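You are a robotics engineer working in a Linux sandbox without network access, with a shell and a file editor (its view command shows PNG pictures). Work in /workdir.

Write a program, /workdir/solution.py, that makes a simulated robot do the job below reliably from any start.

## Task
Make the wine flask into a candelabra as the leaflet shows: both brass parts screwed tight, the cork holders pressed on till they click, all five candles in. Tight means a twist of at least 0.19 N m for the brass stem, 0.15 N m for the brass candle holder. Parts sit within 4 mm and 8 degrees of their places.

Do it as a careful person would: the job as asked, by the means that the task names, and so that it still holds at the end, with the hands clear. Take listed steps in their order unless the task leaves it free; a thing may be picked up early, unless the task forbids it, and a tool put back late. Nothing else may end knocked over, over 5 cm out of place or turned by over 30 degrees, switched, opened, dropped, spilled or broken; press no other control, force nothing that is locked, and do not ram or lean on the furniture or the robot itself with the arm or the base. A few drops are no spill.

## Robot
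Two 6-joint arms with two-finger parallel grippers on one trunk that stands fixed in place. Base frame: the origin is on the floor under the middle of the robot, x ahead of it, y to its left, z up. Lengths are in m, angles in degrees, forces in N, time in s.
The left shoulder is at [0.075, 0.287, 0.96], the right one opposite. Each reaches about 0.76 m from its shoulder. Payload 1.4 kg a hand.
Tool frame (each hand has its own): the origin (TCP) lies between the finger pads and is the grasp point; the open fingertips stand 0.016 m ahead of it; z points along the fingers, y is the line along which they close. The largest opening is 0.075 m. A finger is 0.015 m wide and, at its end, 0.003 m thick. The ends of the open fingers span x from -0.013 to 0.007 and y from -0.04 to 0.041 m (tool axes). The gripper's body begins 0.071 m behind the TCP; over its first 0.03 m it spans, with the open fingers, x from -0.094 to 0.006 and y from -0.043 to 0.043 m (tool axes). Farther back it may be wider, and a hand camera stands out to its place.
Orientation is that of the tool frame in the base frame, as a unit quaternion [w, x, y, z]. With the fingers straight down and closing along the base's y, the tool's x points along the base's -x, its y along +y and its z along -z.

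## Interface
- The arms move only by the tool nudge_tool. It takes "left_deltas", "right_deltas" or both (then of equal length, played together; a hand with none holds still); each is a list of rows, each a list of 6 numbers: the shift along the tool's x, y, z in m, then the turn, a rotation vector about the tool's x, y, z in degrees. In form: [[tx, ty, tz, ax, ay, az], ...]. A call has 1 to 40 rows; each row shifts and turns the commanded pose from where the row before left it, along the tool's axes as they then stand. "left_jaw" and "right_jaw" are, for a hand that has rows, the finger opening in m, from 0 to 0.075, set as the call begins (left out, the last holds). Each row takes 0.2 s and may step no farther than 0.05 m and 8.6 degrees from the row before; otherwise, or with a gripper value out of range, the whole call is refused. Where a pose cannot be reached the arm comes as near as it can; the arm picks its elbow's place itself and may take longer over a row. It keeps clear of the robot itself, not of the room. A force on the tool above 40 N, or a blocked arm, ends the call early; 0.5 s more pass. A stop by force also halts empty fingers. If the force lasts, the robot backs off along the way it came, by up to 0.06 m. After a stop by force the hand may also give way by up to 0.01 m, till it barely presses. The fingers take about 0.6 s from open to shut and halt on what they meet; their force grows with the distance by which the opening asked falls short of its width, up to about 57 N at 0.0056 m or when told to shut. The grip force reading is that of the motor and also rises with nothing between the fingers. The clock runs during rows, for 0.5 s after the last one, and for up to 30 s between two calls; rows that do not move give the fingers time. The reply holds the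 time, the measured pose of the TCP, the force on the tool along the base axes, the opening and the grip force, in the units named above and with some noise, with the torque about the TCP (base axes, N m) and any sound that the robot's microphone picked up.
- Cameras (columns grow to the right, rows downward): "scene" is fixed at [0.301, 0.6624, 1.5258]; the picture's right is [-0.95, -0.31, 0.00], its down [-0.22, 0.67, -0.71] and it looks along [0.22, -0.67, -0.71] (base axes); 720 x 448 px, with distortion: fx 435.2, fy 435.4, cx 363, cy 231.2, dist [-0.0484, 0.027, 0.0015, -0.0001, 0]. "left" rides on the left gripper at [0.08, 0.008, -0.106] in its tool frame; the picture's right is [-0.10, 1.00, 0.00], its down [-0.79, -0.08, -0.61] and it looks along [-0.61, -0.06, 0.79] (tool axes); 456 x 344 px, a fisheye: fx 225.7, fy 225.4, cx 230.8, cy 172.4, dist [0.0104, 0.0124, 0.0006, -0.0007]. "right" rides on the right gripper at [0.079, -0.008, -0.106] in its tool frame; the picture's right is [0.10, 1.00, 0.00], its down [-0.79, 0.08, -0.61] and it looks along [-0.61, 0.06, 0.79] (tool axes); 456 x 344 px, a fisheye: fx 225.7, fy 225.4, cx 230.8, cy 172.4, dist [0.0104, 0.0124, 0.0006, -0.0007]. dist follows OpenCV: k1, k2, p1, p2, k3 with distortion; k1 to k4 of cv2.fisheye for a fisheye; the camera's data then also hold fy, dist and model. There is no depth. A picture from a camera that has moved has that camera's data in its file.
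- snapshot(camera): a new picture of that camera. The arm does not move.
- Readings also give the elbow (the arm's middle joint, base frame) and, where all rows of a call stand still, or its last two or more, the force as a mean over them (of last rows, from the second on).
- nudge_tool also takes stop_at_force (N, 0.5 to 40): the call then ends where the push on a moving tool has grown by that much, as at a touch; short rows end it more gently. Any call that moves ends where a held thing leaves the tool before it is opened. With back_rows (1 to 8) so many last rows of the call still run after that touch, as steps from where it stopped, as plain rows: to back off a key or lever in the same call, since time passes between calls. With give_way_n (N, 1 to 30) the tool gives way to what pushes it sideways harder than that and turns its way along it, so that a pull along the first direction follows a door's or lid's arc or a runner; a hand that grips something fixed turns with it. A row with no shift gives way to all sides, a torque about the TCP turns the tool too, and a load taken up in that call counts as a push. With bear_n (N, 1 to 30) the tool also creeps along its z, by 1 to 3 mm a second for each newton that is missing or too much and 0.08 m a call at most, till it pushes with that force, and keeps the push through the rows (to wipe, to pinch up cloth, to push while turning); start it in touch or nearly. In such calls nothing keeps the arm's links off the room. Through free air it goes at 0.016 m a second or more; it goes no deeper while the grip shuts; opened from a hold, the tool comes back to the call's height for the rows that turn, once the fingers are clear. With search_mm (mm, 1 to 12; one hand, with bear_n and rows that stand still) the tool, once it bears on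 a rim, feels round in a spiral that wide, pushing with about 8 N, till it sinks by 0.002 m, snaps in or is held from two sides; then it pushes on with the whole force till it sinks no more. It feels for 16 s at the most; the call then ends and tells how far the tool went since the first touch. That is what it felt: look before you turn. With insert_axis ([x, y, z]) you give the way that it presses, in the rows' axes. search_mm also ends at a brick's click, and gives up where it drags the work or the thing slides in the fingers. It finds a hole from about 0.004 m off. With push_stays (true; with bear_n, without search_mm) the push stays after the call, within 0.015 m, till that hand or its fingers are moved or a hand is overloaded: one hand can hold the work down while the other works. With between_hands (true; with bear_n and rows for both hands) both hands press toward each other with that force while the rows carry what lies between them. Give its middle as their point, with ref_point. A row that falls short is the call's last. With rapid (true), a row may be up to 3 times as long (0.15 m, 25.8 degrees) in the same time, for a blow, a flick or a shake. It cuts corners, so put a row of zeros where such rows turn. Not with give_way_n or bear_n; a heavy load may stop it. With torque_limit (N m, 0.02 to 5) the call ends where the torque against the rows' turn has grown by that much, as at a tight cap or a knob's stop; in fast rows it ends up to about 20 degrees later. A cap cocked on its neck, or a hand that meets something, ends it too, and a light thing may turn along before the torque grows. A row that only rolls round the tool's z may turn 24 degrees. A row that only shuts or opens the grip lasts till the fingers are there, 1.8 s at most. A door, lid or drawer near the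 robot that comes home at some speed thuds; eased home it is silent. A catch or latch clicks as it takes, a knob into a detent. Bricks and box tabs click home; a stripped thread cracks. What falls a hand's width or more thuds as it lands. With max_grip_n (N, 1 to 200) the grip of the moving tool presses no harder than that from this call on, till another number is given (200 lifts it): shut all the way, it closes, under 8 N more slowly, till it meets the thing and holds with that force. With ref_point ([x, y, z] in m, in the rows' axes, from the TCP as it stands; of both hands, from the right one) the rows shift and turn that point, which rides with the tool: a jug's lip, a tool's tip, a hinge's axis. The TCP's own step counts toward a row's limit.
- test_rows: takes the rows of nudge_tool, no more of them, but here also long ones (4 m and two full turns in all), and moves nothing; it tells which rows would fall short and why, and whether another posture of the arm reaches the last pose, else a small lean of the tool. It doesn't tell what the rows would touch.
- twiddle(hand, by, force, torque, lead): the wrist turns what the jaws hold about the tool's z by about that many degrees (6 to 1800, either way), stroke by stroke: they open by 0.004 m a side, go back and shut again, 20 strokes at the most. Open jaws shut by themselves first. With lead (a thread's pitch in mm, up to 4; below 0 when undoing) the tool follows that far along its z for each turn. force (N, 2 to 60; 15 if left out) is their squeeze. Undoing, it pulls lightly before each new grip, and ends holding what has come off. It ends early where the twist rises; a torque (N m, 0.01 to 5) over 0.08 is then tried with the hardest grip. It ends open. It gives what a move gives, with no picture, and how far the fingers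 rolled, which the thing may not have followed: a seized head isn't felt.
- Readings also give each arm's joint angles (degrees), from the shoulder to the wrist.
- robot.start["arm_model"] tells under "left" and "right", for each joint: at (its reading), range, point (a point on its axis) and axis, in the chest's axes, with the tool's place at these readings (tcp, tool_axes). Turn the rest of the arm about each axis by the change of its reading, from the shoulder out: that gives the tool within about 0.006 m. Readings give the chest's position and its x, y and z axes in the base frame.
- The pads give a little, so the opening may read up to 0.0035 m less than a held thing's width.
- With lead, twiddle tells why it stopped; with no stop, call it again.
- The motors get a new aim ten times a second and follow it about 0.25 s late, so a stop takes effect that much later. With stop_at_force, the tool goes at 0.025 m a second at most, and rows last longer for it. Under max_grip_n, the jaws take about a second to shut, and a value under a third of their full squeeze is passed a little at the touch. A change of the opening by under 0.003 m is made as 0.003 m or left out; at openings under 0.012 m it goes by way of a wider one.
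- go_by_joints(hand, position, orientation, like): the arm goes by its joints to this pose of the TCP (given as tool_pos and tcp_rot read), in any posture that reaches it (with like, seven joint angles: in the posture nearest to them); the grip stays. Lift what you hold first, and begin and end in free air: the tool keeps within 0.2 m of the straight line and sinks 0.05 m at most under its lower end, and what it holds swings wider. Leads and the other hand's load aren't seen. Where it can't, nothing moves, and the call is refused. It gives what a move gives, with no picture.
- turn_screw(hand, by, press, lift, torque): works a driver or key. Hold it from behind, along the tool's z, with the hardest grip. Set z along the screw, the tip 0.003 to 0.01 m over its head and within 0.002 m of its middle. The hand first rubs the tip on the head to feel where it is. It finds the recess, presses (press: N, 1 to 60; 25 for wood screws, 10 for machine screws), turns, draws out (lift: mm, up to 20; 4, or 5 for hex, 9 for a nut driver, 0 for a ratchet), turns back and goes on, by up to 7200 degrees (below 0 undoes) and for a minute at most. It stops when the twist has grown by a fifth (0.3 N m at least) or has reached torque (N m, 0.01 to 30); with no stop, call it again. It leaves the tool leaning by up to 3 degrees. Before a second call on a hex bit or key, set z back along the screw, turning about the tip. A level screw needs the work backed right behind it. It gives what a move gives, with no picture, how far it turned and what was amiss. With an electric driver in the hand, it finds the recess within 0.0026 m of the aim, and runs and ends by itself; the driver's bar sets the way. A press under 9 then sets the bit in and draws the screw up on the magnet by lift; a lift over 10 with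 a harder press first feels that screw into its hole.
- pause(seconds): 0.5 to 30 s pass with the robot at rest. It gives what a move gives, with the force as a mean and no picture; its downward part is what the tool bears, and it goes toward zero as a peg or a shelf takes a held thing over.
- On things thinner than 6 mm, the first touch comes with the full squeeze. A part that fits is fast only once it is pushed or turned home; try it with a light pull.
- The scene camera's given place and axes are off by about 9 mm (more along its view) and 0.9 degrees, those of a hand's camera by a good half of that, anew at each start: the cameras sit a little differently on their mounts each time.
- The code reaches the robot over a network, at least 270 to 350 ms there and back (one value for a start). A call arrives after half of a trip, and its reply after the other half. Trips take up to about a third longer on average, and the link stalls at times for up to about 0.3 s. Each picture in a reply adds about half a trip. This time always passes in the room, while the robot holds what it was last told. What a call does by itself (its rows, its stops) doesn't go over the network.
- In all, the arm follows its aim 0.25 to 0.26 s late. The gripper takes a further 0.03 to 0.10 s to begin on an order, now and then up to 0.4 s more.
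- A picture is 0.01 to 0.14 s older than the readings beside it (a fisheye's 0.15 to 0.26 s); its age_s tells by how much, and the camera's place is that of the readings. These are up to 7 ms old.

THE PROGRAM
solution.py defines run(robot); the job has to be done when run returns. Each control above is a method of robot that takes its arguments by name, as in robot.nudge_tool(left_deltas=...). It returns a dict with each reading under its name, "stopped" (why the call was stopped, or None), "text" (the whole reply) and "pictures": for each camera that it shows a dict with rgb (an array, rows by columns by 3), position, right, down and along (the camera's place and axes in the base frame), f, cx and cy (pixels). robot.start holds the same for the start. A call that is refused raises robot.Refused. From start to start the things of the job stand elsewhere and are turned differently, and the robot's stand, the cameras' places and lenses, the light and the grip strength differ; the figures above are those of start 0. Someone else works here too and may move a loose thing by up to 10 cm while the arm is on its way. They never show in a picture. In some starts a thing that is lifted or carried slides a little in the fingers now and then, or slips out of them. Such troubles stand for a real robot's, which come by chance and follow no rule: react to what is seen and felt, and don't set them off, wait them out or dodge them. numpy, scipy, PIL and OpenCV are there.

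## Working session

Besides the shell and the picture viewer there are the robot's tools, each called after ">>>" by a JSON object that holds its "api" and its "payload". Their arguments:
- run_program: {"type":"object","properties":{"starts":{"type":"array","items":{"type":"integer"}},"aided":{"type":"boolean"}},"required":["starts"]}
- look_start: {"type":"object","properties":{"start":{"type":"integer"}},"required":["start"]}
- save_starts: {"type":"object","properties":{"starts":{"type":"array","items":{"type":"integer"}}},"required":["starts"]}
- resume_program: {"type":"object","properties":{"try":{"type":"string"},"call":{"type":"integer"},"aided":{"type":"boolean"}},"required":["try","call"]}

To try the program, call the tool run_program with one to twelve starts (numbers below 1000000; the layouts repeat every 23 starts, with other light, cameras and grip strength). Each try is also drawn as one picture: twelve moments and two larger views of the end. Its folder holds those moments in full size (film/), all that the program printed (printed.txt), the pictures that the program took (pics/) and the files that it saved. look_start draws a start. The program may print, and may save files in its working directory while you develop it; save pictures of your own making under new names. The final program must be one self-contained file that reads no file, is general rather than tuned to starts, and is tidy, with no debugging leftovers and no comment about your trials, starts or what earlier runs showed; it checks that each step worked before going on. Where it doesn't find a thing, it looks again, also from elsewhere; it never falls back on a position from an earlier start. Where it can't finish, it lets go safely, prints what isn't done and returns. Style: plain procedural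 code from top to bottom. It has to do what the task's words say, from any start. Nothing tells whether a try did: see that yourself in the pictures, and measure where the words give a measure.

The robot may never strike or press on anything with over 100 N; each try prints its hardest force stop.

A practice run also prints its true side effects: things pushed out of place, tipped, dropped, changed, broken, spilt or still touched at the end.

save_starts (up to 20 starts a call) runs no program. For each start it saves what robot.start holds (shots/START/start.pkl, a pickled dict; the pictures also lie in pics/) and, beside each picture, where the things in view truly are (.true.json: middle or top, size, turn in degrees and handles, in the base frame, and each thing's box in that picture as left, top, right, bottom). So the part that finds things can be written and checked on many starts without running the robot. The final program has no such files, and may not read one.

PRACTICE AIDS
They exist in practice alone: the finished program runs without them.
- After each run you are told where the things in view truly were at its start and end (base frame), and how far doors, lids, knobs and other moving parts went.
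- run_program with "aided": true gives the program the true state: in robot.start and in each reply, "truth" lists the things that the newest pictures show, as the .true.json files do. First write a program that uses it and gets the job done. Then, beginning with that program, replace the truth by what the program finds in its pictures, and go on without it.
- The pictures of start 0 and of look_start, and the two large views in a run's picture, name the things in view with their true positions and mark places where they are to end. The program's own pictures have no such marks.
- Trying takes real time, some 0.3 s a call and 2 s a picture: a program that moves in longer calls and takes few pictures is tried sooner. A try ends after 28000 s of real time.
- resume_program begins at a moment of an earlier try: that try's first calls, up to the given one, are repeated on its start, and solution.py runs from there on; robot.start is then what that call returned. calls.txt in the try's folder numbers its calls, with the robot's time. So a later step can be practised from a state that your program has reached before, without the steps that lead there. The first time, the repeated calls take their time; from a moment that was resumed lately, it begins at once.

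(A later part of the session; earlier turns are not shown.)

```bash
cd /workdir && cat src/h_task.py
```

```text
# ---------------------------------------------------------------- looking round

SURVEY = (300, 120, 0, 3, 75), (370, 240, -25, 12, 0), (300, 400, 0, 0, 75), (370, 300, 45, 20, 40), (430, 120, 10, 27, 0)


def survey():
    """Each hand looks over its half of the table, at several openings so that it gets to know its fingers."""
    JOB['surveyed'] = False
    for hand in HANDS:
        p, R = tool(hand)
        if p[2] < 990:
            glide(hand, np.r_[p[:2], 1000], R, step=30)
    for hand in sorted(HANDS, key=lambda hand: SIDE[hand] * tool(hand)[0][1]):
        park(hand)
    for hand in HANDS:
        for x, y, yaw, pitch, opening in SURVEY:
            travel(hand, np.array([x, -SIDE[hand] * y, 1005]), attitude(-SIDE[hand] * yaw, pitch), opening)
            study(photograph(hand))
        park(hand)
    JOB['surveyed'] = True


def look_at(target):
    """Studies a spot of the table from above, with whichever hand sees it better."""
    cost, hand, p, R = min(viewpoint(hand, target + 15 * UP, (45, 85)) for hand in HANDS)
    if cost < np.inf:
        travel(hand, p, R)
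        study(photograph(hand))
        park(hand)


def search(kinds, views):
    """Looks into the least seen corners till all things of these kinds are known."""
    for _ in range(views):
        for kind, count in KIT.items():
            ranked = sorted(every(kind), key=lambda thing: -thing['belief'] - 9 * thing['mounted'])
            for thing in ranked[count:]:
                say('surplus', kind, middle(thing))
                forget(thing)
                JOB['unseen'] += norm(GRID - middle(thing)) < 60
        if all(len(every(kind)) == KIT[kind] for kind in kinds):
            return
        wanted = (JOB['inside'] > 15) & (JOB['leaflet'] > 10) & (JOB['clutter'] > 10) & (clearance(GRID, THINGS) > 12)
        wanted = wanted * (GRID[..., 0] < 790) * (abs(GRID[..., 1] + 40) < 560) * JOB['unseen'] * (1.1 - JOB['bare'])
        target = GRID.reshape(-1, 3)[(cv2.GaussianBlur(wanted, (0, 0), 8) * (wanted > 0)).argmax()]
        say('search', [k for k in kinds if len(every(k)) != KIT[k]], target)
        JOB['unseen'] *= np.where(norm(GRID - target) < 70, 0.4, 1)
        look_at(target)


def mislay(thing):
    """Gives up what was known of a thing, so that it is searched for anew, first of all nearby."""
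    JOB['unseen'] = 0.03 + np.exp(-(norm((GRID - middle(thing))[..., :2]) / 150) ** 2)
    forget(thing)


def lose(thing, why):
    """Breaks off a step for a thing that is missing. A candle gets a second chance, as its rack may have moved."""
    thing['belief'] -= 1
    if thing['parent'] not in every('rack') or thing['belief'] < -2:
        mislay(thing)
    raise RuntimeError('the %s %s' % (NAMES[thing['kind']], why))


# ---------------------------------------------------------------- picking up and putting down

IN_FINGERS = np.array([1.5, 0.4, 1.5, 2, 3, 2])     # how a thing may lie off in the fingers


def fetch(thing, hand, grasp):
    """Picks a thing up, looking at it again and again on the way down."""
    width, _, squeeze, weight = HOLDS[thing['kind']]
    if any(arm['held'] for arm in ARM.values()):
        raise RuntimeError('a hand is not free')
    keep()
    say('fetch', thing['kind'], hand, middle(thing).round(), 'pitch', between(pose(thing)[1] @ grasp[1][:, 2], -UP).round())
    park(OTHER[hand])
    grip(hand, wide(thing['kind']))
    travel(hand, spot(thing, grasp[0]) + LIFT * UP, pose(thing)[1] @ grasp[1])
    heights = [LIFT, 20, 0.3]
    while heights:
        picture, expected = photograph(hand), middle(thing)
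        track(picture, ARM[hand]['fingers'], least=0.45)
        take_bearings(picture, thing)
        if not track(picture, thing, least=0.42, upset=8 * ON_TABLE)['good'] and heights[0] > 10:
            lose(thing, 'is not where it was')
        p, R = spot(thing, grasp[0]), pose(thing)[1] @ grasp[1]
        say('  at', heights[0], (tool(hand)[0] - p).round(1), 'moved', (middle(thing) - expected).round(1))
        if norm(middle(thing) - expected) < 5:
            heights.pop(0)
        if heights:
            glide(hand, p + heights[0] * UP, R, step=6, still=1)
    centre_on(hand, p + R @ PINCH, 1.2)
    grip(hand, 0, squeeze)
    say('  got', ARM[hand]['opening'], (tool(hand)[0] - p).round(1))
    if not dict(dark=3, pale=3, stem=17).get(thing['kind'], width - 6) < ARM[hand]['opening'] < width + 5:
        let_go(hand, thing, LIFT)
        lose(thing, 'was not caught')
    thing['lay'] = pose(thing)[1]
    hang(thing, hand, IN_FINGERS)
    thing['p'][1] -= (thing['p'] + thing['R'] @ (grasp[0] + grasp[1] @ PINCH))[1]
    ARM[hand].update(held=thing, load=weight * UP)
    p, R = tool(hand)
    glide(hand, p + (20 if thing['kind'] == 'flask' else LIFT) * UP, R, still=3)
    check_hold(photograph(hand), thing)


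def check_hold(picture, thing):
    """Makes sure that a thing is still in the fingers, and sees how it lies there."""
    hand = thing['parent']
    if ARM[hand]['opening'] < 2:
        ARM[hand].update(held=None, load=0 * UP)
        JOB['fallen'].add(thing['kind'])
        lose(thing, 'slipped out of the fingers')
    loosen(thing, 0.1 * IN_FINGERS)
    fit = track(picture, thing, least=0.4, upset=3 * IN_FINGERS)
    say('  hold', picture['hand'][0], '%.2f %.0f' % (fit['score'], fit['surprise']), fit['upset'], thing['p'].round(1), thing['R'][:, 2].round(2))
    return fit['good']


def let_go(hand, thing, rise):
    """Takes the strain off the arm, opens the fingers and lifts them away."""
    ARM[hand].update(held=None, load=0 * UP)
    relax(hand)
    p, R = tool(hand)
    grip(hand, wide(thing['kind']))
    glide(hand, p + rise * UP, R, still=3)


def put_down(thing, p, R):
    """Stands a held thing on the table."""
    hand = thing['parent']
    R = handiest(thing, p, R, LIFT)
    say('put', thing['kind'], p.round())
    if thing['kind'] == 'flask':
        glide(hand, *holding(thing, p + 20 * UP, R), still=3)
    else:
        travel(hand, *holding(thing, p + LIFT * UP, R))
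    for height in (8, 0):
        picture = photograph(hand)
        take_bearings(picture)
        check_hold(picture, thing)
        glide(hand, *holding(thing, p + height * UP, R), step=8 if height else 3, touching=not height)
    while ARM[hand]['load'][2] > 2:
        ARM[hand]['load'] -= 5 * UP
        glide(hand, *holding(thing, p, R), touching=True)
    place(thing, None, *settle(thing['kind'], middle(thing), pose(thing)[1]), 3 * ON_TABLE)
    let_go(hand, thing, LIFT)
    picture = photograph(hand)
    take_bearings(picture, thing)
    chart(picture)
    if not track(picture, thing, least=0.42, upset=8 * ON_TABLE)['good']:
        JOB['fallen'].add(thing['kind'])
        lose(thing, 'is not where it was put')


def shift(thing, goal, ghosts):
    """Moves a part to a free place, if it can to one from which it can be taken to its goal."""
    kind, here, plans = thing['kind'], picks(thing), []
    for p, R in free_places(thing, ghosts, 40):
        there = options(kind, p, R, LIFT, others(thing) + ghosts)
        cost, hand, grasp = best_grasp(kind, here, there)
        onward = best_grasp(kind, there + grasps(kind)[2], goal)[0]
        onward = min(onward, 45 - 5 * R[2, 2] - np.isfinite(there).any(2).sum() / 20)
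        plans.append((cost + 2 * onward + norm(p - middle(thing)) / 300, len(plans), hand, grasp, p, R))
        if len(plans) > 11 and min(plans)[0] < 25:
            break
    if not plans or np.isinf(min(plans)[0]):
        raise RuntimeError('the %s cannot be got at' % NAMES[kind])
    _, _, hand, grasp, p, R = min(plans)
    say('shift', kind, min(plans)[0], len(plans))
    fetch(thing, hand, grasp)
    put_down(thing, p, R)


# ---------------------------------------------------------------- bringing the flask within reach of both hands

# The room that the candelabra will take, with the narrow strip between it and the robot.
CROWN = shape(drum(108, 212, 262) + drum(29, 180, 290) + loft(*[(z, -250, 0, -100, 100) for z in (0, 20)]))


def ghost(form, p):
    return dict(form=form, parent=None, p=p, R=np.eye(3))


def loose_parts():
    return [thing for thing in THINGS if thing['parent'] is None and thing['kind'] not in ('flask', 'rack')]


def in_the_way(flask, site):
    way = np.linspace(flask['p'], site, 12)
    return [thing for thing in loose_parts() + every('rack')
            if clearance(way[1:], [thing]).min() < min(76, clearance(way[:1], [thing])[0])]


def choose_site(flask):
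    """A place before the robot that takes the least clearing."""
    stuck = [thing for thing in loose_parts() if np.isinf(picks(thing).min())] + every('rack')
    sites = []
    for site in np.stack(np.mgrid[370:451:10, -60:41:10, TABLE:TABLE + 1], -1).reshape(-1, 3):
        near = [thing for thing in loose_parts() + every('rack') if clearance(site[None], [thing])[0] < 90]
        cost = sum(50 if thing in stuck else 0.5 for thing in in_the_way(flask, site) + near)
        cost += norm((site[:2] - [400, -10]) / [22, 30]) ** 2 + max(0, 68 - on_grid(JOB['inside'], site))
        sites.append((cost, *site))
    return np.array(min(sites)[1:])


def make_room(flask, site):
    """Moves the parts that lie in the flask's way, and those that the candelabra will bar the way to."""
    ghosts = [ghost(CROWN, site)] + [ghost(flask['form'], p) for p in np.linspace(flask['p'], site, 5)]
    for thing in sorted(loose_parts(), key=lambda thing: picks(thing).min()):
        if thing in in_the_way(flask, site) or picks(thing, ghosts).min() > picks(thing).min() + 2.5:
            shift(thing, np.zeros((1, 1, 1)), ghosts)


def set_flask():
    if not every('flask'):
        survey()
    if not every('flask'):
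        raise RuntimeError('the flask was not found')
    search(KIT, 4)
    flask = every('flask')[0]
    site = choose_site(flask)
    say('site', site, 'from', flask['p'].round())
    if norm(site - flask['p']) > 20:
        make_room(flask, site)
        pitch = between(grasps('flask')[1][..., 2], -UP)
        there = options('flask', site, flask['R'], LIFT, others(flask)) + ((pitch - 20) / 8) ** 2
        cost, hand, grasp = best_grasp('flask', picks(flask), there)
        if np.isinf(cost) or in_the_way(flask, site):
            raise RuntimeError('the flask cannot be moved')
        fetch(flask, hand, grasp)
        put_down(flask, site, np.eye(3))
    flask['mounted'] = True


def lay_out():
    search(KIT, 8)
    for flask in every('flask'):
        make_room(flask, flask['p'])
```

```bash
cd /workdir && cat src/i_mount.py
```

```text
# ---------------------------------------------------------------- putting parts on

HOVER = 16
LEAN = 0.1
ON_SEAT = np.array([0.3, 0.3, 0.4, 1, 1, 0])        # how a part may sit off on its seat
SWIVEL = np.array([0.2, 0.2, 0.5, 0.3, 0.3, 5])     # and a wooden arm, which is free to turn there


def seat_pose(kind, base, seat, height=0.0):
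    """The pose of a part this high over its seat. The dark arm goes along the table, the pale one across it."""
    R = pose(base)[1] if kind == 'pale' else turn_onto(UP, pose(base)[1][:, 2])
    return spot(base, seat + height * UP), R @ spin(2, 90)


def bring(kind, base, seat, entry):
    """Picks up the handiest part of a kind so that it can go on its seat, if need be after shifting it."""
    for count in range(1, 6):
        if len(every(kind)) < KIT[kind]:
            search([kind], 12 if len(every(kind)) == len(mounted(kind)) else 2)
        parts = [thing for thing in every(kind) if not thing['mounted']]
        if not parts:
            raise RuntimeError('no %s was found' % NAMES[kind])
        goal = options(kind, *seat_pose(kind, base, seat), entry + HOVER, others(*parts))
        goal += np.where(grasps(kind)[2] < 4, 0, np.inf)
        plans = [(*best_grasp(kind, picks(thing), goal), thing) for thing in parts]
        cost, hand, grasp, thing = min(plans, key=lambda plan: plan[0])
        if cost < picks(thing).min() + (goal + grasps(kind)[2]).min() + 3 * count ** 2:
            say('bring', kind, cost)
            fetch(thing, hand, grasp)
            return thing
        shift(min(parts, key=lambda thing: picks(thing).min()), goal, [])
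    raise RuntimeError('no way was found to bring the %s' % NAMES[kind])


def inspect(hand, focus):
    """Looks at a point of the candelabra and at the part that is held there. Tells whether both were seen."""
    picture, seen = photograph(hand), False
    for distance, _, thing in sorted((clearance(focus[None], [thing])[0], thing['number'], thing) for thing in mounted(*KIT)):
        if distance < 50:
            whole = thing['kind'] in WOODEN and norm((focus - middle(thing))[:2]) < 20
            fit = track(picture, thing, None if whole else focus, 0.45, None if seen else 6 * ON_TABLE, mounted('flask')[0])
            say('  see', thing['kind'], hand[0], '%.2f %.0f' % (fit['score'], fit['surprise']), fit['upset'])
            seen |= fit['good']
    return all([check_hold(picture, arm['held']) for arm in ARM.values() if arm['held']]) and seen


def offset(thing, base, seat, height=0.0):
    """How far a part is from this height over its seat, by what both hands see."""
    if not any([inspect(hand, spot(base, seat + height * UP)) for hand in HANDS]):
        raise RuntimeError('the %s and its seat cannot be seen' % NAMES[thing['kind']])
    return pose(thing)[0] - spot(base, seat + height * UP)


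def watch(hand, target, sink, sideways):
    """Takes a hand to where its camera sees the other hand's work, from the side or more from the front."""
    closing = tool(OTHER[hand])[1][:, 1]
    cost, _, p, R = viewpoint(hand, target, (5, 25), np.cross(closing, UP) if sideways else 1.3 * closing, sink)
    say('  watch', cost, norm(p + R @ ARM[hand]['camera']['p'] - target).round(), between(target - p - R @ ARM[hand]['camera']['p'], closing).round())
    if cost < np.inf:
        travel(hand, p, R)


def line_up(thing, base, seat, entry, symmetry, bias):
    """Brings a held part just over where it goes on, so that the arc of a dip meets that place."""
    hand, off = thing['parent'], offset(thing, base, seat, entry)
    for count in range(7):
        mouth, R = seat_pose(thing['kind'], base, seat, entry)
        arc = jacobian(hand, joints(hand), thing['p'])[:3, 1]
        miss = norm(off - bias - off[2] * arc / arc[2])
        askew = between(pose(thing)[1][:, 2], R[:, 2])
        say('  line', off.round(2), 'miss %.2f askew %.1f' % (miss, askew))
        if miss < 0.4 + 0.03 * count and askew < 2.5 and 0.8 < off[2] < 8:
            return
        if miss > 5 or askew > 2.5:
            glide(hand, *holding(thing, mouth + (7 if askew < 5 else 12) * UP, R @ symmetry), step=3)
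        elif not 1.5 < off[2] < 7:
            dip(hand, thing['p'], off[2] - 4.5)
        trim(hand, thing['p'], mouth + bias, 0.3 if miss < 2 else 0.8, arc)
        off = offset(thing, base, seat, entry)


def enter(thing, base, seat, entry, symmetry):
    """Gets a held part started on its rod, peg or socket. After a miss it looks from another side,
    as it does at once for the pale arm, which hides the rod from the hand that holds it."""
    hand = thing['parent']
    for count in range(-(thing['kind'] == 'pale'), 6):
        watch(OTHER[hand], spot(base, seat + (entry - 8) * UP), entry + HOVER, count % 2 == 0)
        line_up(thing, base, seat, entry, symmetry, 0.2 * max(count - 1, 0) * level(137.5 * count))
        if count < 0:
            continue
        if not dip(hand, thing['p'], pose(thing)[0][2] - spot(base, seat + (entry - min(entry, 6)) * UP)[2]):
            say('  wiggle', (pose(thing)[0] - spot(base, seat + entry * UP)).round(1))
            wiggle(hand)
        loosen(mounted('flask')[0], 0.4 * ON_TABLE)
        off = offset(thing, base, seat, entry)
        say('  DIP', thing['kind'], count, off.round(1), lag(hand).round(1))
        if norm(off[:2]) < 2.5 and off[2] < (0.7 - norm(off[:2]) if thing['kind'] == 'cork' else -2.5):
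            return
        dip(hand, thing['p'], off[2] - 5)
    raise RuntimeError('the %s does not go on' % NAMES[thing['kind']])


def lower(thing, base, seat, height):
    """Slides a held part, which its rod or socket guides, to this height over its seat."""
    hand = thing['parent']
    p, R = tool(hand)
    drop = pose(thing)[0][2] - spot(base, seat + height * UP)[2]
    if abs(drop) > 12:
        glide(hand, p - drop * pose(base)[1][:, 2], R, step=4, touching=True)
        drop -= p[2] - tool(hand)[0][2]
    if abs(drop) > 1.5 and not dip(hand, thing['p'], drop):
        wiggle(hand)


def square(pale, dark, seat, symmetry):
    """Turns the pale arm on the rod, just over the dark one, till their notches face each other."""
    lower(pale, dark, seat, 19)
    for _ in range(4):
        offset(pale, dark, seat, 14)
        p, R = seat_pose('pale', dark, seat, 19)
        skew = turn_vector(pose(pale)[1] @ (R @ symmetry).T)
        say('  skew', skew, (pose(pale)[0] - p).round(1))
        if norm(skew / [2, 2, 0.8]) < 1:
            return
        glide(pale['parent'], *holding(pale, p, R @ symmetry), step=3, touching=True)


def rock(thing, p, R, angle):
    """Rocks a held part round and round about this pose, which levers it off an edge."""
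    hand, phase = thing['parent'], np.linspace(0, 720, 25)
    leans = angle * np.sin(np.radians(phase / 4))[:, None] * (level(phase) + 0.3 * level(1.5 * phase)[:, :1] * UP)
    follow(hand, [aim(hand, *holding(thing, p, turn(lean) @ R))[0] for lean in leans], touching=True)


def slide_down(thing, base, seat, symmetry):
    """Takes a part that is started on its rod, peg or socket down to its seat."""
    for count in range(12):
        if count % 4 == 0 and thing['kind'] == 'pale':
            square(thing, base, seat, symmetry)
        lower(thing, base, seat, 0)
        height = offset(thing, base, seat)[2]
        say('  down', (pose(thing)[0] - spot(base, seat)).round(1), turn_vector(pose(thing)[1] @ (seat_pose(thing['kind'], base, seat)[1] @ symmetry).T).round(1))
        if height < 3:
            return
        if count % 4 < 3:
            p, R = seat_pose(thing['kind'], base, seat, height - 5)
            rock(thing, p, R @ symmetry, 3 + 1.5 * (count % 4))
    raise RuntimeError('the %s does not go down' % NAMES[thing['kind']])


def press(hand):
    """Bears down on what a hand holds, harder and harder till it clicks, and steers against any drift.
    The push leans a little toward the flask's foot, so that the flask doesn't tip."""
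    p, R = tool(hand)
    lean, steer = LEAN * level(heading(mounted('flask')[0]['p'] - p)), 0 * UP
    for push in np.arange(3, 31, 1.5):
        moved = tool(hand)[0] - p
        if JOB['clicks'] or norm(moved / [10, 10, 22]) > 1:
            break
        steer = steer - 0.12 * moved * [1, 1, 0]
        ARM[hand]['load'] = steer + push * (lean - UP)
        q = aim(hand, p + moved * UP, R)[0]
        play(hand, [q + bearing(hand, q) + FRICTION * [0, 1, 0, 0, 0, 0]], still=2)
    say('  PRESS', push, JOB['clicks'], (tool(hand)[0] - p).round(1))
    ARM[hand]['load'] = 0 * UP
    relax(hand)


def click_on(cork, base, seat, symmetry):
    """Presses a cork holder that is started on its peg till it clicks."""
    hand = cork['parent']
    for _ in range(3):
        press(hand)
        if JOB['clicks']:
            return
        off = offset(cork, base, seat)
        say('  no click', off.round(1))
        if norm(off[:2]) > 4:
            break
        p, R = seat_pose('cork', base, seat, off[2] - 3)
        rock(cork, p, R @ symmetry, 3)
    if norm(off) > 3:
        raise RuntimeError('the cork holder does not click on')


def sits(thing, hand):
    """Tells whether a hand's camera shows a part on its seat."""
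    picture, seat = photograph(hand), thing['p']
    for other in mounted(*KIT):
        if other is not thing and norm(middle(other) - middle(thing)) < 100 and other['kind'] != 'dark':
            track(picture, other)
    if thing['kind'] in WOODEN:
        fit = track(picture, thing, least=0.4, upset=SWIVEL, of=(mounted('dark') + [thing])[0])
    else:
        fit = track(picture, thing, least=0.4, upset=[1, 1, 4, 4, 4, 0])
    say('  ON', thing['kind'], hand[0], '%.2f %.2f %.2f' % (fit['score'], fit['colour'], fit['shown']), fit['upset'], (thing['p'] - seat).round(1), between(thing['R'][:, 2], UP).round(1))
    return fit['good'] and fit['colour'] > 0.15 and norm(thing['p'] - seat) < 3 and between(thing['R'][:, 2], UP) < 9


def is_on(thing):
    """Looks from several sides whether a part is on its seat."""
    for hand, slopes in zip(HANDS * 2, ((10, 30), (10, 30), (30, 60), (30, 60))):
        park(OTHER[hand])
        cost, _, p, R = viewpoint(hand, middle(thing), slopes)
        if cost < np.inf:
            travel(hand, p, R)
            if sits(thing, hand):
                return True
    return False


def fell_on(kind, base, seat):
    """Tells whether a part that went missing lies on its seat."""
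    if kind not in JOB['fallen'] or len(every(kind)) >= KIT[kind]:
        return False
    thing = add(kind, base, seat, pose(base)[1].T @ seat_pose(kind, base, seat)[1], ON_SEAT)
    try:
        thing['mounted'] = is_on(thing)
    finally:
        if not thing['mounted']:
            forget(thing)
    return thing['mounted']


def mount(kind, base, seat, entry):
    """Puts a part on its seat. It meets its rod, peg or socket at the height entry over that seat."""
    if len(every(kind)) < KIT[kind]:
        search([kind], 3)
    if fell_on(kind, base, seat):
        return
    thing = bring(kind, base, seat, entry)
    hand = thing['parent']
    p, R = seat_pose(kind, base, seat)
    symmetry = R.T @ handiest(thing, p, R, entry + HOVER)
    travel(hand, *holding(thing, p + (entry + HOVER) * UP, R @ symmetry))
    JOB['clicks'] = 0
    enter(thing, base, seat, entry, symmetry)
    if kind == 'cork':
        click_on(thing, base, seat, symmetry)
    else:
        slide_down(thing, base, seat, symmetry)
    hang(thing, base, ON_SEAT + SWIVEL * (kind == 'dark') / 3)
    R = turn_onto(thing['R'][:, 2], UP) @ thing['R']
    if kind == 'pale':
        R = spin(2, 90 * np.sign(R[1, 0]))
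    thing.update(p=seat.copy(), R=R, mounted=True)
    let_go(hand, thing, min(entry + HOVER, 35))
    if not any([sits(thing, looking) for looking in HANDS]) and not is_on(thing):
        JOB['fallen'].add(kind)
        lose(thing, 'did not stay on')


# ---------------------------------------------------------------- screwing and pressing

THREADS = {'stem': (184.5, 10), 'holder': (73.6, 24)}       # height when screwed down, and most strokes to get there


def twist(hand):
    """The clockwise torque that the hand exerts, judged by how far the joints trail their commands."""
    q = joints(hand)
    J = jacobian(hand, q, PINCH) * np.repeat([np.degrees(1e-3), 1], 3)[:, None]
    way = np.linalg.solve(J, [0, 0, 0, 0, 0, -1])
    torques = (lag(hand) - bearing(hand, q) - FRICTION * np.tanh(20 * way)) * STIFFNESS
    likely = np.diag([3, 3, 6, 0.1, 0.1, 1]) ** 2
    noise = np.diag(FRICTION * STIFFNESS * [0.4, 0.6, 0.6, 0.5, 0.2, 0.15]) ** 2
    return -(likely @ J @ np.linalg.solve(J.T @ likely @ J + noise, torques))[5]


def waist(thing):
    return spot(thing, (HOLDS[thing['kind']][1][0] + 1) * UP)


def reach_for(thing):
    """Puts the open fingers over a mounted part, at the start of the widest clockwise stroke that a hand can make."""
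    kind, plans = thing['kind'], []
    for hand in HANDS:
        for pitch in (25, 30, 35):
            yaws = heading(middle(thing) - SHOULDER[hand]) + np.arange(55, -51, -5)
            R = attitude(yaws, pitch)
            cost = efforts(hand, kind, waist(thing) - R @ PINCH, R, 20, others(thing))
            R = max(np.split(R, np.flatnonzero(cost > 8)), key=len)[1:]
            plans.append((-len(R), np.median(cost), hand, pitch, R))
    _, _, hand, _, stroke = min(plans)
    if len(stroke) < 5:
        raise RuntimeError('the %s cannot be got at' % NAMES[kind])
    park(OTHER[hand])
    grip(hand, wide(kind))
    travel(hand, waist(thing) - stroke[0] @ PINCH + 20 * UP, stroke[0])
    inspect(hand, waist(thing))
    return hand, stroke


def wring(thing, hand, stroke, limit):
    """Grips a mounted part and turns it through a stroke, or till the twist passes a limit. The hand bears down,
    so that the thread takes and the flask stays put. Returns the twists, and how far the flask was dragged."""
    flask = mounted('flask')[0]
    loosen(thing, [0.05, 0.05, 0.4, 0.1, 0.1, 0])
    if not inspect(hand, waist(thing)):
        raise RuntimeError('the %s cannot be seen' % NAMES[thing['kind']])
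    if norm((spot(hand, PINCH) - waist(thing)) / [5, 5, 12]) > 1:
        glide(hand, waist(thing) - stroke[0] @ PINCH, stroke[0], step=4)
    centre_on(hand, waist(thing), 1.8)
    grip(hand, 0)
    if ARM[hand]['opening'] < HOLDS[thing['kind']][0] - 6:
        raise RuntimeError('the %s was not caught' % NAMES[thing['kind']])
    centre, felt = np.r_[waist(thing)[:2], spot(hand, PINCH)[2]], []
    ARM[hand]['load'] = -8 * UP
    for R in np.array_split(stroke, len(stroke) // 6 + 1):
        follow(hand, aim(hand, centre - R @ PINCH, R)[0], touching=True, still=0)
        felt.append(twist(hand))
        if felt[-1] > limit or norm((spot(hand, PINCH) - centre)[:2]) > 9:
            break
    ARM[hand]['load'] = 0 * UP
    relax(hand)
    drift = (spot(hand, PINCH) - centre) * [1, 1, 0]
    say('  stroke', np.array(felt), thing['p'].round(1), flask['p'].round(1), ARM[hand]['opening'], drift.round(1))
    if norm(drift) > 3:
        flask['p'] += drift
    loosen(flask, (0.3 + 0.4 * norm(drift)) * ON_TABLE)
    grip(hand, wide(thing['kind']))
    return felt, norm(drift)


def screw(kind):
    """Turns a brass part clockwise, stroke by stroke, till it is down and takes a twist well over what is asked."""
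    thing, (down, most) = mounted(kind)[0], THREADS[kind]
    hand, stroke = reach_for(thing)
    say('screw', kind, hand, len(stroke))
    felt, free, stiff = [], 0.15, 0
    for _ in range(most):
        twists, dragged = wring(thing, hand, stroke, free + 0.35)
        felt += twists
        free = min(np.median(felt[:12] + [0.15] * 4), 0.3)
        stiff = (stiff + 1) * (max(twists) > free + (0.2 if dragged > 5 else 0.35) or min(felt[-3:]) > free + 0.23)
        if stiff and thing['p'][2] < down + min(1.2 * stiff, 2.5):
            R = tool(hand)[1]
            glide(hand, waist(thing) - R @ PINCH + 20 * UP, R)
            inspect(hand, waist(thing))
            return
        follow(hand, aim(hand, waist(thing) - stroke @ PINCH, stroke)[0][::-1], still=2)
    raise RuntimeError('the %s does not get tight' % NAMES[kind])


def find_cross():
    """Sees how far the wooden arms have turned along with the screwing."""
    arms = mounted('dark') + mounted('pale')
    for hand in HANDS:
        park(OTHER[hand])
        travel(hand, *viewpoint(hand, middle(arms[0]) + 30 * UP, (30, 60))[2:])
        picture = photograph(hand)
        solids = blockers(hand, *arms)
        spread = np.diag([2, 2, 2, 0.5, 0.5, 2.5]) ** 2
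        fits = [[match(picture, arm['form'], pose(arm)[0], spin(2, angle) @ pose(arm)[1], spread, solids) for arm in arms]
                for angle in range(0, 180, 6)]
        scores = [dark['score'] + pale['score'] + 0.1 * (dark['colour'] + pale['colour']) for dark, pale in fits]
        say('cross', np.array(scores))
        loosen(mounted('flask')[0], 2 * ON_TABLE)
        arms[0]['R'] = spin(2, 6 * np.argmax(scores)) @ arms[0]['R']
        loosen(arms[0], 0.6 * SWIVEL)
        take_bearings(picture)
        if not any([track(picture, arm)['good'] for arm in arms]):
            raise RuntimeError('the wooden arms cannot be seen')
        say('  heading', [heading(pose(arm)[1][:, 0]).round(1) for arm in arms])
```

```bash
cd /workdir && cat src/j_job.py src/z_dev.py
```

```text
# ---------------------------------------------------------------- the job

ROD = 82                                    # height of the rod's end over the stem's rim


def stack(kind, below, height, entry):
    if not mounted(kind):
        mount(kind, mounted(below)[0], height * UP, entry)


def on_peg(kind, height):
    """Puts a part on the farthest peg that lacks one."""
    pegs = [(arm, np.array([x, 0, height])) for arm in mounted(*WOODEN) for x in (-PEG, PEG)
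            if clearance(spot(arm, [x, 0, height])[None], mounted(kind))[0] > 20]
    if pegs:
        mount(kind, *max(pegs, key=lambda peg: spot(*peg)[0]), 26.4 - height)


def empty_sockets():
    return [socket for socket in mounted('cork', 'holder') if not any(thing['parent'] is socket for thing in THINGS)]


def set_candle():
    """Fills the socket that is farthest from the arm which fetches the candles, so that none stands in the way."""
    search(['rack'], 8)
    if not every('rack'):
        raise RuntimeError('the candles were not found')
    shoulder = min(SHOULDER.values(), key=lambda shoulder: norm(shoulder - every('rack')[0]['p']))
    for socket in sorted(empty_sockets(), key=lambda socket: -norm(middle(socket) - shoulder))[:1]:
        mount('white' if socket['kind'] == 'holder' else 'red', socket, 16 * UP, 12)


def review():
    """Looks the finished candelabra over, and puts back any candle that has come out."""
    while empty_sockets():
        set_candle()
    for candle in mounted(*CANDLES):
        if not is_on(candle):
            JOB['fallen'].add(candle['kind'])
            lose(candle, 'is not in its holder')


def back_off(hand):
    """Lets go of what a hand isn't carrying, and lifts it clear."""
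    held = ARM[hand]['held']
    if held and ARM[hand]['opening'] < 2:
        JOB['fallen'].add(held['kind'])
        mislay(held)
        held = None
    ARM[hand].update(held=held, load=(HOLDS[held['kind']][3] if held else 0) * UP)
    relax(hand)
    if not held:
        grip(hand, ARM[hand]['opening'] + 14)
    if gaps(hand, joints(hand)[None], ARM[hand]['opening'])[0] < 15 and not (held and held['kind'] == 'flask'):
        p, R = tool(hand)
        glide(hand, p + 70 * UP, R, step=5, touching=True)
    if held:
        check_hold(photograph(hand), held)


def set_aside(hand):
    """Puts what a hand holds on a free place of the table."""
    thing = ARM[hand]['held']
    if not thing:
        return
    park(OTHER[hand])
    places = [settle('flask', middle(thing), np.eye(3))] if thing['kind'] == 'flask' else free_places(thing, [], 40)
    if not places:
        raise RuntimeError('there is no place for the %s' % NAMES[thing['kind']])
    put_down(thing, *min(places, key=lambda place: turns_of(thing, *place, LIFT)[0].min()))


def clear_hands():
    """Leaves both hands empty and away from the work, as far as that can be done."""
    for action in (back_off, set_aside, park):
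        for hand in HANDS:
            try:
                action(hand)
            except Exception as trouble:
                print('While clearing the hands:', trouble)
                say('CLEARING', trouble, '' if isinstance(trouble, RuntimeError) else _tb.format_exc())


def attempt(action, *arguments):
    """Does a step. When something goes wrong, it clears the hands, looks again and starts the step anew."""
    for count in range(7):
        JOB['setbacks'] = count
        try:
            for thing in every('flask', 'rack') if count else ():
                look_at(middle(thing))
            action(*arguments)
            return True
        except Exception as trouble:
            print('Trouble:', trouble)
            say('TROUBLE', trouble, '' if isinstance(trouble, RuntimeError) else _tb.format_exc())
            clear_hands()
            keep()
    return False


STEPS = [('look the table over', survey),
         ('stand the flask within reach', set_flask),
         ('lay out the parts', lay_out),
         ('put the brass stem on', stack, 'stem', 'flask', 189, 12),
         ('screw the brass stem tight', screw, 'stem'),
         ('put the copper pan on', stack, 'pan', 'stem', 22, ROD - 22),
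         ('put the dark arm on', stack, 'dark', 'stem', 32.4, ROD - 32.4),
         ('put the pale arm across it', stack, 'pale', 'dark', 0, ROD - 39.4),
         ('put the bead on', stack, 'bead', 'stem', 46.4, ROD - 46.4),
         ('put the middle drip dish on', stack, 'dish', 'stem', 70.4, ROD - 70.4),
         ('put the brass holder on', stack, 'holder', 'stem', 77, ROD - 77),
         ('screw the brass holder tight', screw, 'holder'),
         ('see where the pegs are', find_cross),
         *[('put a drip dish on a peg', on_peg, 'dish', 14)] * 4,
         *[('press a cork holder onto a peg', on_peg, 'cork', 16)] * 4,
         *[('put a candle in', set_candle)] * 5,
         ('look the candelabra over', review)]


def run(robot):
    if not resume(robot):
        begin_arms(robot)
        begin_scene(robot.start['pictures'])
        JOB['steps'] = list(STEPS)
    steps = JOB['steps']
    while steps and attempt(*steps[0][1:]):
        steps.pop(0)
        say('STEP', steps and steps[0][0])
        keep()
    clear_hands()
    print('Not done: ' + ', '.join(dict.fromkeys(step[0] for step in steps)) if steps else 'The candelabra is complete.')


# ================================================================ development harness
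import pickle as _pickle, time as _time, traceback as _tb, types as _types, zlib as _zlib, os as _os
np.set_printoptions(precision=2, suppress=True, linewidth=250, legacy='1.25')
_LOG = []
_OUT = []
_NOTES = []
_JPG = {}
_WANT = set()
_DEV = dict(calls=0, pics=0, kept={}, t=0, extra=[])
_RESUME = None
_LIMIT = 5000


def say(*a):
    if a[0] in ('TROUBLE', 'CLEARING', '  no click') or (a[0] == '  DIP' and a[2] > 0):
        _WANT.update(range(_DEV['pics'] - 24, _DEV['pics'] + 10))
    _OUT.append('[%d|%d] ' % (_DEV['calls'], _DEV['pics']) + ' '.join(('%.2f' % x if isinstance(x, float) else str(x)) for x in a))


def keep():
    job = dict({k: v for k, v in JOB.items() if k != 'robot'}, steps=len(STEPS) - len(JOB['steps']))
    forms = [t.pop('form') for t in THINGS]
    _DEV['kept'][_DEV['calls']] = _zlib.compress(_pickle.dumps((ARM, job, THINGS)), 1)
    for t, f in zip(THINGS, forms):
        t['form'] = f
    _OUT.append('[%d] kept' % _DEV['calls']) if False else None


def note(picture, thing, fit):
    if 'pixels' in fit:
        _NOTES.append(dict({k: fit[k] for k in ('score', 'colour', 'shown', 'surprise', 'good', 'change', 'p', 'R') if k in fit}, pic=_DEV['pics'],
                           kind=(thing or fit)['kind'], pixels=(fit['pixels'] * 32).astype(np.int16)))


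def resume(robot):
    if not _RESUME:
        return False
    q = np.delete(robot.start['left_joint angles'], 2), np.delete(robot.start['right_joint angles'], 2)
    for folder, call, *step in _RESUME:
        arm, job, things = _pickle.loads(_zlib.decompress(_pickle.load(open('/workdir/runs/%s/kept.pkl' % folder, 'rb'))[call]))
        if abs(arm['left']['read'] - q[0]).max() + abs(arm['right']['read'] - q[1]).max() < 2:
            break
    else:
        raise ValueError('no such state')
    ARM.update(arm)
    JOB.update(job, robot=robot, clicks=0)
    JOB['steps'] = STEPS[(step or [job.get('steps')])[0]:]
    for a in ARM.values():
        a.setdefault('joints', a['read'])
        a['load'] = a['load'] * UP
    THINGS[:] = things
    for t in THINGS:
        t['form'] = SHAPES[t['kind']]
    _DEV['calls'] = call
    return True


_run = run
_print = print


def print(*a):
    if not a[0].startswith(('Trouble', 'While')):
        _print(' '.join(map(str, a))[:130 if a[0] == 'EXC' else 50])


def run(robot):
    cv2.setNumThreads(1)
    proxy = _types.SimpleNamespace(start=robot.start, Refused=robot.Refused)

    def slim(r):
        return dict(r, pictures={c: {k: v for k, v in p.items() if k != 'rgb'} for c, p in r.get('pictures', {}).items()})
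    _LOG.append(('start', {}, slim(robot.start)))

    def wrapped(name):
        def call(**k):
            if _os.path.exists('/workdir/v/STOP') or _time.time() - t0 > _LIMIT:
                raise KeyboardInterrupt('stopped from outside')
            r = getattr(robot, name)(**k)
            _DEV['calls'] += 1
            _DEV['t'] = r.get('t')
            state = {h: {key: np.copy(a.get(key, a['read'])) for key in ('command', 'read', 'errors', 'opening', 'joints', 'bias', 'friction')} for h, a in ARM.items()}
            entry = dict(arm=state, call=_DEV['calls'])
            if name == 'snapshot':
                _DEV['pics'] += 1
                _JPG[_DEV['pics']] = cv2.imencode('.jpg', np.uint8(r['pictures'][k['camera']]['rgb'])[..., ::-1], [cv2.IMWRITE_JPEG_QUALITY, 95, cv2.IMWRITE_JPEG_SAMPLING_FACTOR, cv2.IMWRITE_JPEG_SAMPLING_FACTOR_444])[1]
                if len(JOB['steps']) <= 6:
                    _WANT.add(_DEV['pics'])
                things = [dict({k: t[k] for k in ('number', 'kind', 'p', 'R', 'at', 'mounted')}, parent=t['parent']['number'] if isinstance(t['parent'], dict) else t['parent']) for t in THINGS]
                entry.update(pic=_DEV['pics'], things=_pickle.dumps((things, {h: (a['camera']['p'], a['camera']['R']) for h, a in ARM.items()})))
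            _LOG.append((name, entry, slim(r)))
            extra = [x for x in r.get('text', '').split('\n') if not x.startswith(('t:', 'left_', 'right_', 'chest', 'left joints', 'right joints'))]
            if extra and name != 'snapshot':
                say('TEXT', str(extra)[:300])
            return r
        return call
    for name in ('nudge_tool', 'snapshot', 'pause', 'test_rows', 'twiddle', 'go_by_joints'):
        setattr(proxy, name, wrapped(name))
    t0 = _time.time()
    try:
        _run(proxy)
    except (Exception, KeyboardInterrupt):
        say(_tb.format_exc())
        print('EXC', _tb.format_exc()[-120:])
    finally:
        keep()
        say('real', _time.time() - t0, 'cpu', _time.process_time(), 'robot', _DEV['t'])
        print('calls', _DEV['calls'], 'steps left', len(JOB['steps']))
        _pickle.dump(_LOG, open('log.pkl', 'wb'))
        _pickle.dump({n: _JPG[n] for n in sorted(_WANT & set(_JPG))[:420]}, open('jpg.pkl', 'wb'))
        _pickle.dump(_NOTES, open('notes.pkl', 'wb'))
        _pickle.dump(_DEV['kept'], open('kept.pkl', 'wb'))
        open('say.txt', 'w').write('\n'.join(_OUT) + '\n')
```

```bash
cd /workdir && ls runs | tail -40; ls runs/041_start48; du -sh runs; cat tools/nv.py tools/w.py tools/ct.py tools/ed.py f.sh py
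```

```text
036_start4
036_start5
037_start0
037_start1
037_start13
037_start14
037_start15
037_start16
037_start20
037_start22
037_start3
037_start5
037_start6
037_start9
038_start1
039_start15
039_start27
039_start30
039_start31
039_start33
039_start34
039_start35
039_start40
039_start41
039_start42
039_start44
039_start5
040_start44
041_start27
041_start30
041_start31
041_start40
041_start44
041_start47
041_start48
041_start5
041_start52
041_start55
041_start59
041_start69
calls.txt
film
film.png
jpg.pkl
kept.pkl
log.pkl
notes.pkl
pics
printed.txt
say.txt
solution.py
3.1G	runs
import sys,pickle,glob,time,numpy as np,cv2,types,copy
sys.path.insert(0,'/workdir/tools')
from sheet import sheet,rundir
np.set_printoptions(precision=2,suppress=True,linewidth=200)
NOTES=[]
import traceback as _tb
def note(picture,thing,fit): NOTES.append((picture,thing,dict(fit,kind=thing['kind']) if thing else fit))
def say(*a): print(*a)
def tag(*a): pass
def keep(): pass
for f in sorted(glob.glob('/workdir/src/[a-y]_*.py')): exec(compile(open(f).read(),f,'exec'))
def log(run): return pickle.load(open(rundir(run)+'/log.pkl','rb'))
def pictures(L): return [(t,c,cam,p,r) for t,c,r in L[1:] for cam,p in r.get('pictures',{}).items()]
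def setarm(c):
    for h in HANDS:
        a=c['arm'][h]
        if 'read' in ARM[h] and abs(ARM[h]['read']-a['read']).max()>0.02: ARM[h]['moved']=True
        ARM[h].update(joints=a.get('joints',a['read']-BACKLASH*np.tanh(1.6*(a['command']-a['read'])/FRICTION)).copy(),read=a['read'].copy(),command=a['command'].copy(),opening=float(a['opening']))
def begin(L):
    THINGS.clear();JOB.clear();NOTES.clear()
    for h in HANDS: ARM[h]=dict(errors=np.zeros(29),friction=FRICTION.copy(),bias=np.zeros(6),load=0*UP,held=None)
    take_readings(L[0][2])
    for h in HANDS: ARM[h]['command']=ARM[h]['read'].copy()
    begin_scene(L[0][2]['pictures'])
def draw(rgb,fits,sc=2,crop=None,g=0.8):
    im=cv2.resize((255*(rgb/255)**g).astype(np.uint8),None,fx=sc,fy=sc,interpolation=cv2.INTER_CUBIC)
    for f in fits:
        if 'pixels' not in f: continue
        col=(0,0,255) if f.get('good') else (255,0,0) if 'good' in f else (255,255,0)
        u=(f['pixels']+.5)*sc-.5
        for x,y in u.round().astype(int): im[y,x]=col
        x,y=u.mean(0).astype(int);cv2.putText(im,'%s %.0f %.0f'%(f['kind'],100*f['score'],100*f['colour']),(int(x)-30,int(u[:,1].min())-3),0,.4,col)
    return im if crop is None else im[int(crop[1]*sc):int(crop[3]*sc),int(crop[0]*sc):int(crop[2]*sc)]
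TRUE_NAMES={'copper drip pan':'pan','wooden bead':'bead','dark arm':'dark','pale arm':'pale','tin drip dish':'dish','red candle':'red','white candle':'white','brass stem':'stem','brass candle holder':'holder','cork candle holder':'cork'}
def truths(L):
    T={}
    for t,c,r in L:
        for x in r.get('truth') or []:
            if x['name'] in TRUE_NAMES: T[(TRUE_NAMES[x['name']],)+tuple(x['centre'])]=x
    return [(k[0],np.array(k[1:])*1e3,x) for k,x in T.items()]
def replay(run,order=None):
    L=log(run);begin(L);P=[x for x in pictures(L) if x[2]!='scene'];out=[]
    for k in order or [4,3,0,1,2,5,6,11,10,7,8,9,12,13]:
        t,c,h,p,r=P[k];setarm(c);allow_for_play();pic=develop(h,p);pic['rgb']=p['rgb'];pic['c']=c;study(pic);pic['eye']=pose(pic['camera']);out.append(pic)
    return L,out
from scipy.spatial import cKDTree
def shape_jac(fit,eye,forms,d):
    """d(normal offset)/d(theta) from pairs of perturbed forms"""
    cols=[];X=fit['points'];Jt=fit['J'][:,:3]
    P0,D0=outline(forms[0],fit['p'],fit['R'],eye);D=unit(D0[cKDTree(P0).query(X)[1]])
    for pair in forms[1:]:
        v=[]
        for f in pair:
            P,Dn=outline(f,fit['p'],fit['R'],eye);Dn=unit(Dn);dd,i=cKDTree(np.c_[P,6*Dn]).query(np.c_[X,6*D]);e=P[i]-X;t=unit(Dn[i]+D);e-=t*(e*t).sum(1)[:,None]
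            v.append(np.where(norm(e)<3*d,(e*Jt).sum(1),0))
        cols.append((v[0]-v[1])/(2*d))
    return np.array(cols).T
def variants(f,th,d): return [f(th)]+[(f(th+d*e),f(th-d*e)) for e in np.eye(len(th))]
def sv(s): return '%d_%d'%(28 if s<12 else 29,s)
def load(s,ks=range(14)):
    """survey pictures with truth-calibrated fixed cameras"""
    L=log(sv(s));begin(L);C=pickle.load(open('/workdir/v/cal%d.pkl'%s,'rb'));P=[x for x in pictures(L) if x[2]!='scene']
    for k,p,R in C['things']+C.get('more',[]): add(k,None,p,R,ON_TABLE*.3)
    for h,e in zip(HANDS,C['errors']): ARM[h]['errors']=e.copy()
    for k in ks:
        t,c,h,p,r=P[k];setarm(c);allow_for_play()
        pic=dict(develop(h,p),rgb=p['rgb'],c=c,k=k,s=s,eye=C['eyes'][k],C=C);pic['camera']=dict(parent=None,p=pic['eye'][0],R=pic['eye'][1]);yield pic
def zoom(pic,f,size=150,mark=True,text=None):
    lo,hi=f['pixels'].min(0),f['pixels'].max(0);c=(lo+hi)/2;sc=size/((hi-lo).max()+12)
    M=np.array([[sc,0,size/2-sc*c[0]],[0,sc,size/2-sc*c[1]]]);im=cv2.warpAffine((255*(pic['rgb']/255)**.75).astype(np.uint8),M,(size,size),flags=cv2.INTER_CUBIC)
    if mark:
        for x,y in ((f['pixels']-c)*sc+size/2).round().astype(int): im[y,x]=(0,255,255)
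    cv2.putText(im,text or '%s.%s %.0f %.0f'%(pic.get('s',''),pic['k'],100*f['score'],100*f['colour']),(2,10),0,.38,(0,0,255));return im
import zlib
def state(run,call):
    K=pickle.load(open(rundir(run)+'/kept.pkl','rb'));call=max(k for k in K if k<=call);a,j,t=pickle.loads(zlib.decompress(K[call]))
    ARM.update(a);JOB.clear();JOB.update(j);THINGS[:]=t
    for t in THINGS: t['form']=SHAPES[t['kind']]
    return call
def chartpic():
    im=np.dstack([JOB['leaflet']==0,JOB['bare'],JOB['clutter']==0]).astype(np.uint8)*150+np.uint8(JOB['inside']>0)[...,None]*60
    im[clearance(GRID+10*UP,THINGS)<3]=255
    return cv2.resize(im[::-1,::-1],None,fx=1.3,fy=1.3)
# w.py run pics scale cols [crop]: pictures with their fits
import sys,pickle,glob,numpy as np,cv2
from sheet import sheet,rundir
def files(d):
    fs=sorted(glob.glob(d+'/pics/*.png'),key=lambda f:int(f.split('/')[-1].split('_')[0]));n=sum(t=='snapshot' for t,c,r in pickle.load(open(d+'/log.pkl','rb')))
    return [None]+fs[len(fs)-n:]
def images(d):
    import os
    cams=[None]+[list(r['pictures'])[0] for t,c,r in pickle.load(open(d+'/log.pkl','rb')) if t=='snapshot']
    if len(glob.glob(d+'/pics/*.png'))>=len(cams)-1:
        F=files(d);return lambda k:cv2.imread(F[k])[...,::-1],cams
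    J=pickle.load(open(d+'/jpg.pkl','rb'));return lambda k:cv2.imdecode(J[k],1)[...,::-1],cams
if __name__=='__main__':
    ims=[];sc=float(sys.argv[2]);crop=eval(sys.argv[4]) if len(sys.argv)>4 else None
    for item in sys.argv[1].split():
        run,ks=item.split(':');d=rundir(run);get,cams=images(d);N=pickle.load(open(d+'/notes.pkl','rb'))
        for k in eval('['+ks+']'):
            im=cv2.resize((255*(get(abs(k))/255)**.75).astype(np.uint8),None,fx=sc,fy=sc,interpolation=cv2.INTER_CUBIC)
            for f in N:
                if f['pic']!=k or f['kind']=='fingers' or('good' not in f and f['score']<.5): continue
                col=(0,255,255) if f.get('good') else (255,0,0) if 'good' in f else (255,255,0);u=(f['pixels']/32+.5)*sc-.5
                for x,y in u.round().astype(int): im[y,x]=col
                cv2.putText(im,'%s %.0f %.0f'%(f['kind'],100*f['score'],f['surprise']),(int(u[:,0].max())+3,int(u[:,1].mean())),0,.4,col)
            if crop: im=im[int(crop[1]*sc):int(crop[3]*sc),int(crop[0]*sc):int(crop[2]*sc)].copy()
            cv2.putText(im,'%s %d %s'%(run,abs(k),cams[abs(k)][0]),(2,11),0,.4,(255,255,0));ims.append(im)
    sheet(ims,int(sys.argv[3]))
# ct.py run pic0 pic1 kind: estimate (before the picture) of the held part against truth, relative to the mounted holder
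from nv import *
L=log(sys.argv[1]);a,b=int(sys.argv[2]),int(sys.argv[3]);kind=sys.argv[4];ref=sys.argv[5] if len(sys.argv)>5 else 'holder'
begin(L)
N=pickle.load(open(rundir(sys.argv[1])+'/notes.pkl','rb'))
for t,c,r in L:
    if t=='snapshot' and a<=c['pic']<=b:
        setarm(c)
        for h in HANDS: ARM[h]['errors']=c['arm'][h]['errors']
        things,cams=pickle.loads(c['things']);by={t['number']:t for t in things}
        for t in things:
            t['form']=SHAPES[t['kind']]
            if isinstance(t['parent'],int): t['parent']=by[t['parent']]
        held=[t for t in things if t['parent'] in HANDS]
        if not held: continue
        held=held[0];m=middle(held)
        def near(k,m):
            T=[np.array(x['centre'])*1e3 for x in r.get('truth') or [] if TRUE_NAMES.get(x['name'])==k]
            return min(T,key=lambda p:norm(p-m)) if T else m*np.nan
        R=min([t for t in things if t['kind']==ref],key=lambda t:norm(middle(t)-m))
        fits=[f for f in N if f['pic']==c['pic'] and f['kind']==held['kind'] and norm(f['p']-pose(held)[0])<25]
        print(c['call'],c['pic'],list(r['pictures'])[0][0],'est-true',(m-near(held['kind'],m)).round(1),'ref',(middle(R)-near(ref,middle(R))).round(1),'true over',(near(held['kind'],m)-near(ref,middle(R))).round(),[(round(f['score'],2),f['change'][:3].round(1)) for f in fits])
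def sub(f,a,b,n=None):
    import glob
    f=glob.glob('/workdir/src/%s_*'%f)[0] if len(f)==1 else f
    s=open(f).read();assert a in s,(f,a);assert n is not None or s.count(a)==1,(f,a,s.count(a));open(f,'w').write(s.replace(a,b))
def fun(f,name,new):
    import glob,re
    f=glob.glob('/workdir/src/%s_*'%f)[0];s=open(f).read()
    m=re.search(r'^def %s\(.*?(?=^\S|\Z)'%name,s,re.S|re.M);assert m,name
    open(f,'w').write(s[:m.start()]+(new.strip('\n')+'\n\n\n' if new else '')+s[m.end():])
#!/bin/bash
# f.sh run from to [extra filter]
awk -F'[[|]' -v a=$2 -v b=$3 '$2+0>=a && $2+0<=b' /workdir/runs/0${1%_*}_start${1#*_}/say.txt | grep -v "${4:- tap \|  see\|  hold\|   at \|  line }" | cut -c1-${W:-170}
#!/bin/bash
rm -f /workdir/v/a.png; PYTHONPATH=$PYTHONPATH:/workdir/tools:/workdir OPENBLAS_NUM_THREADS=1 python3 "$@"
```

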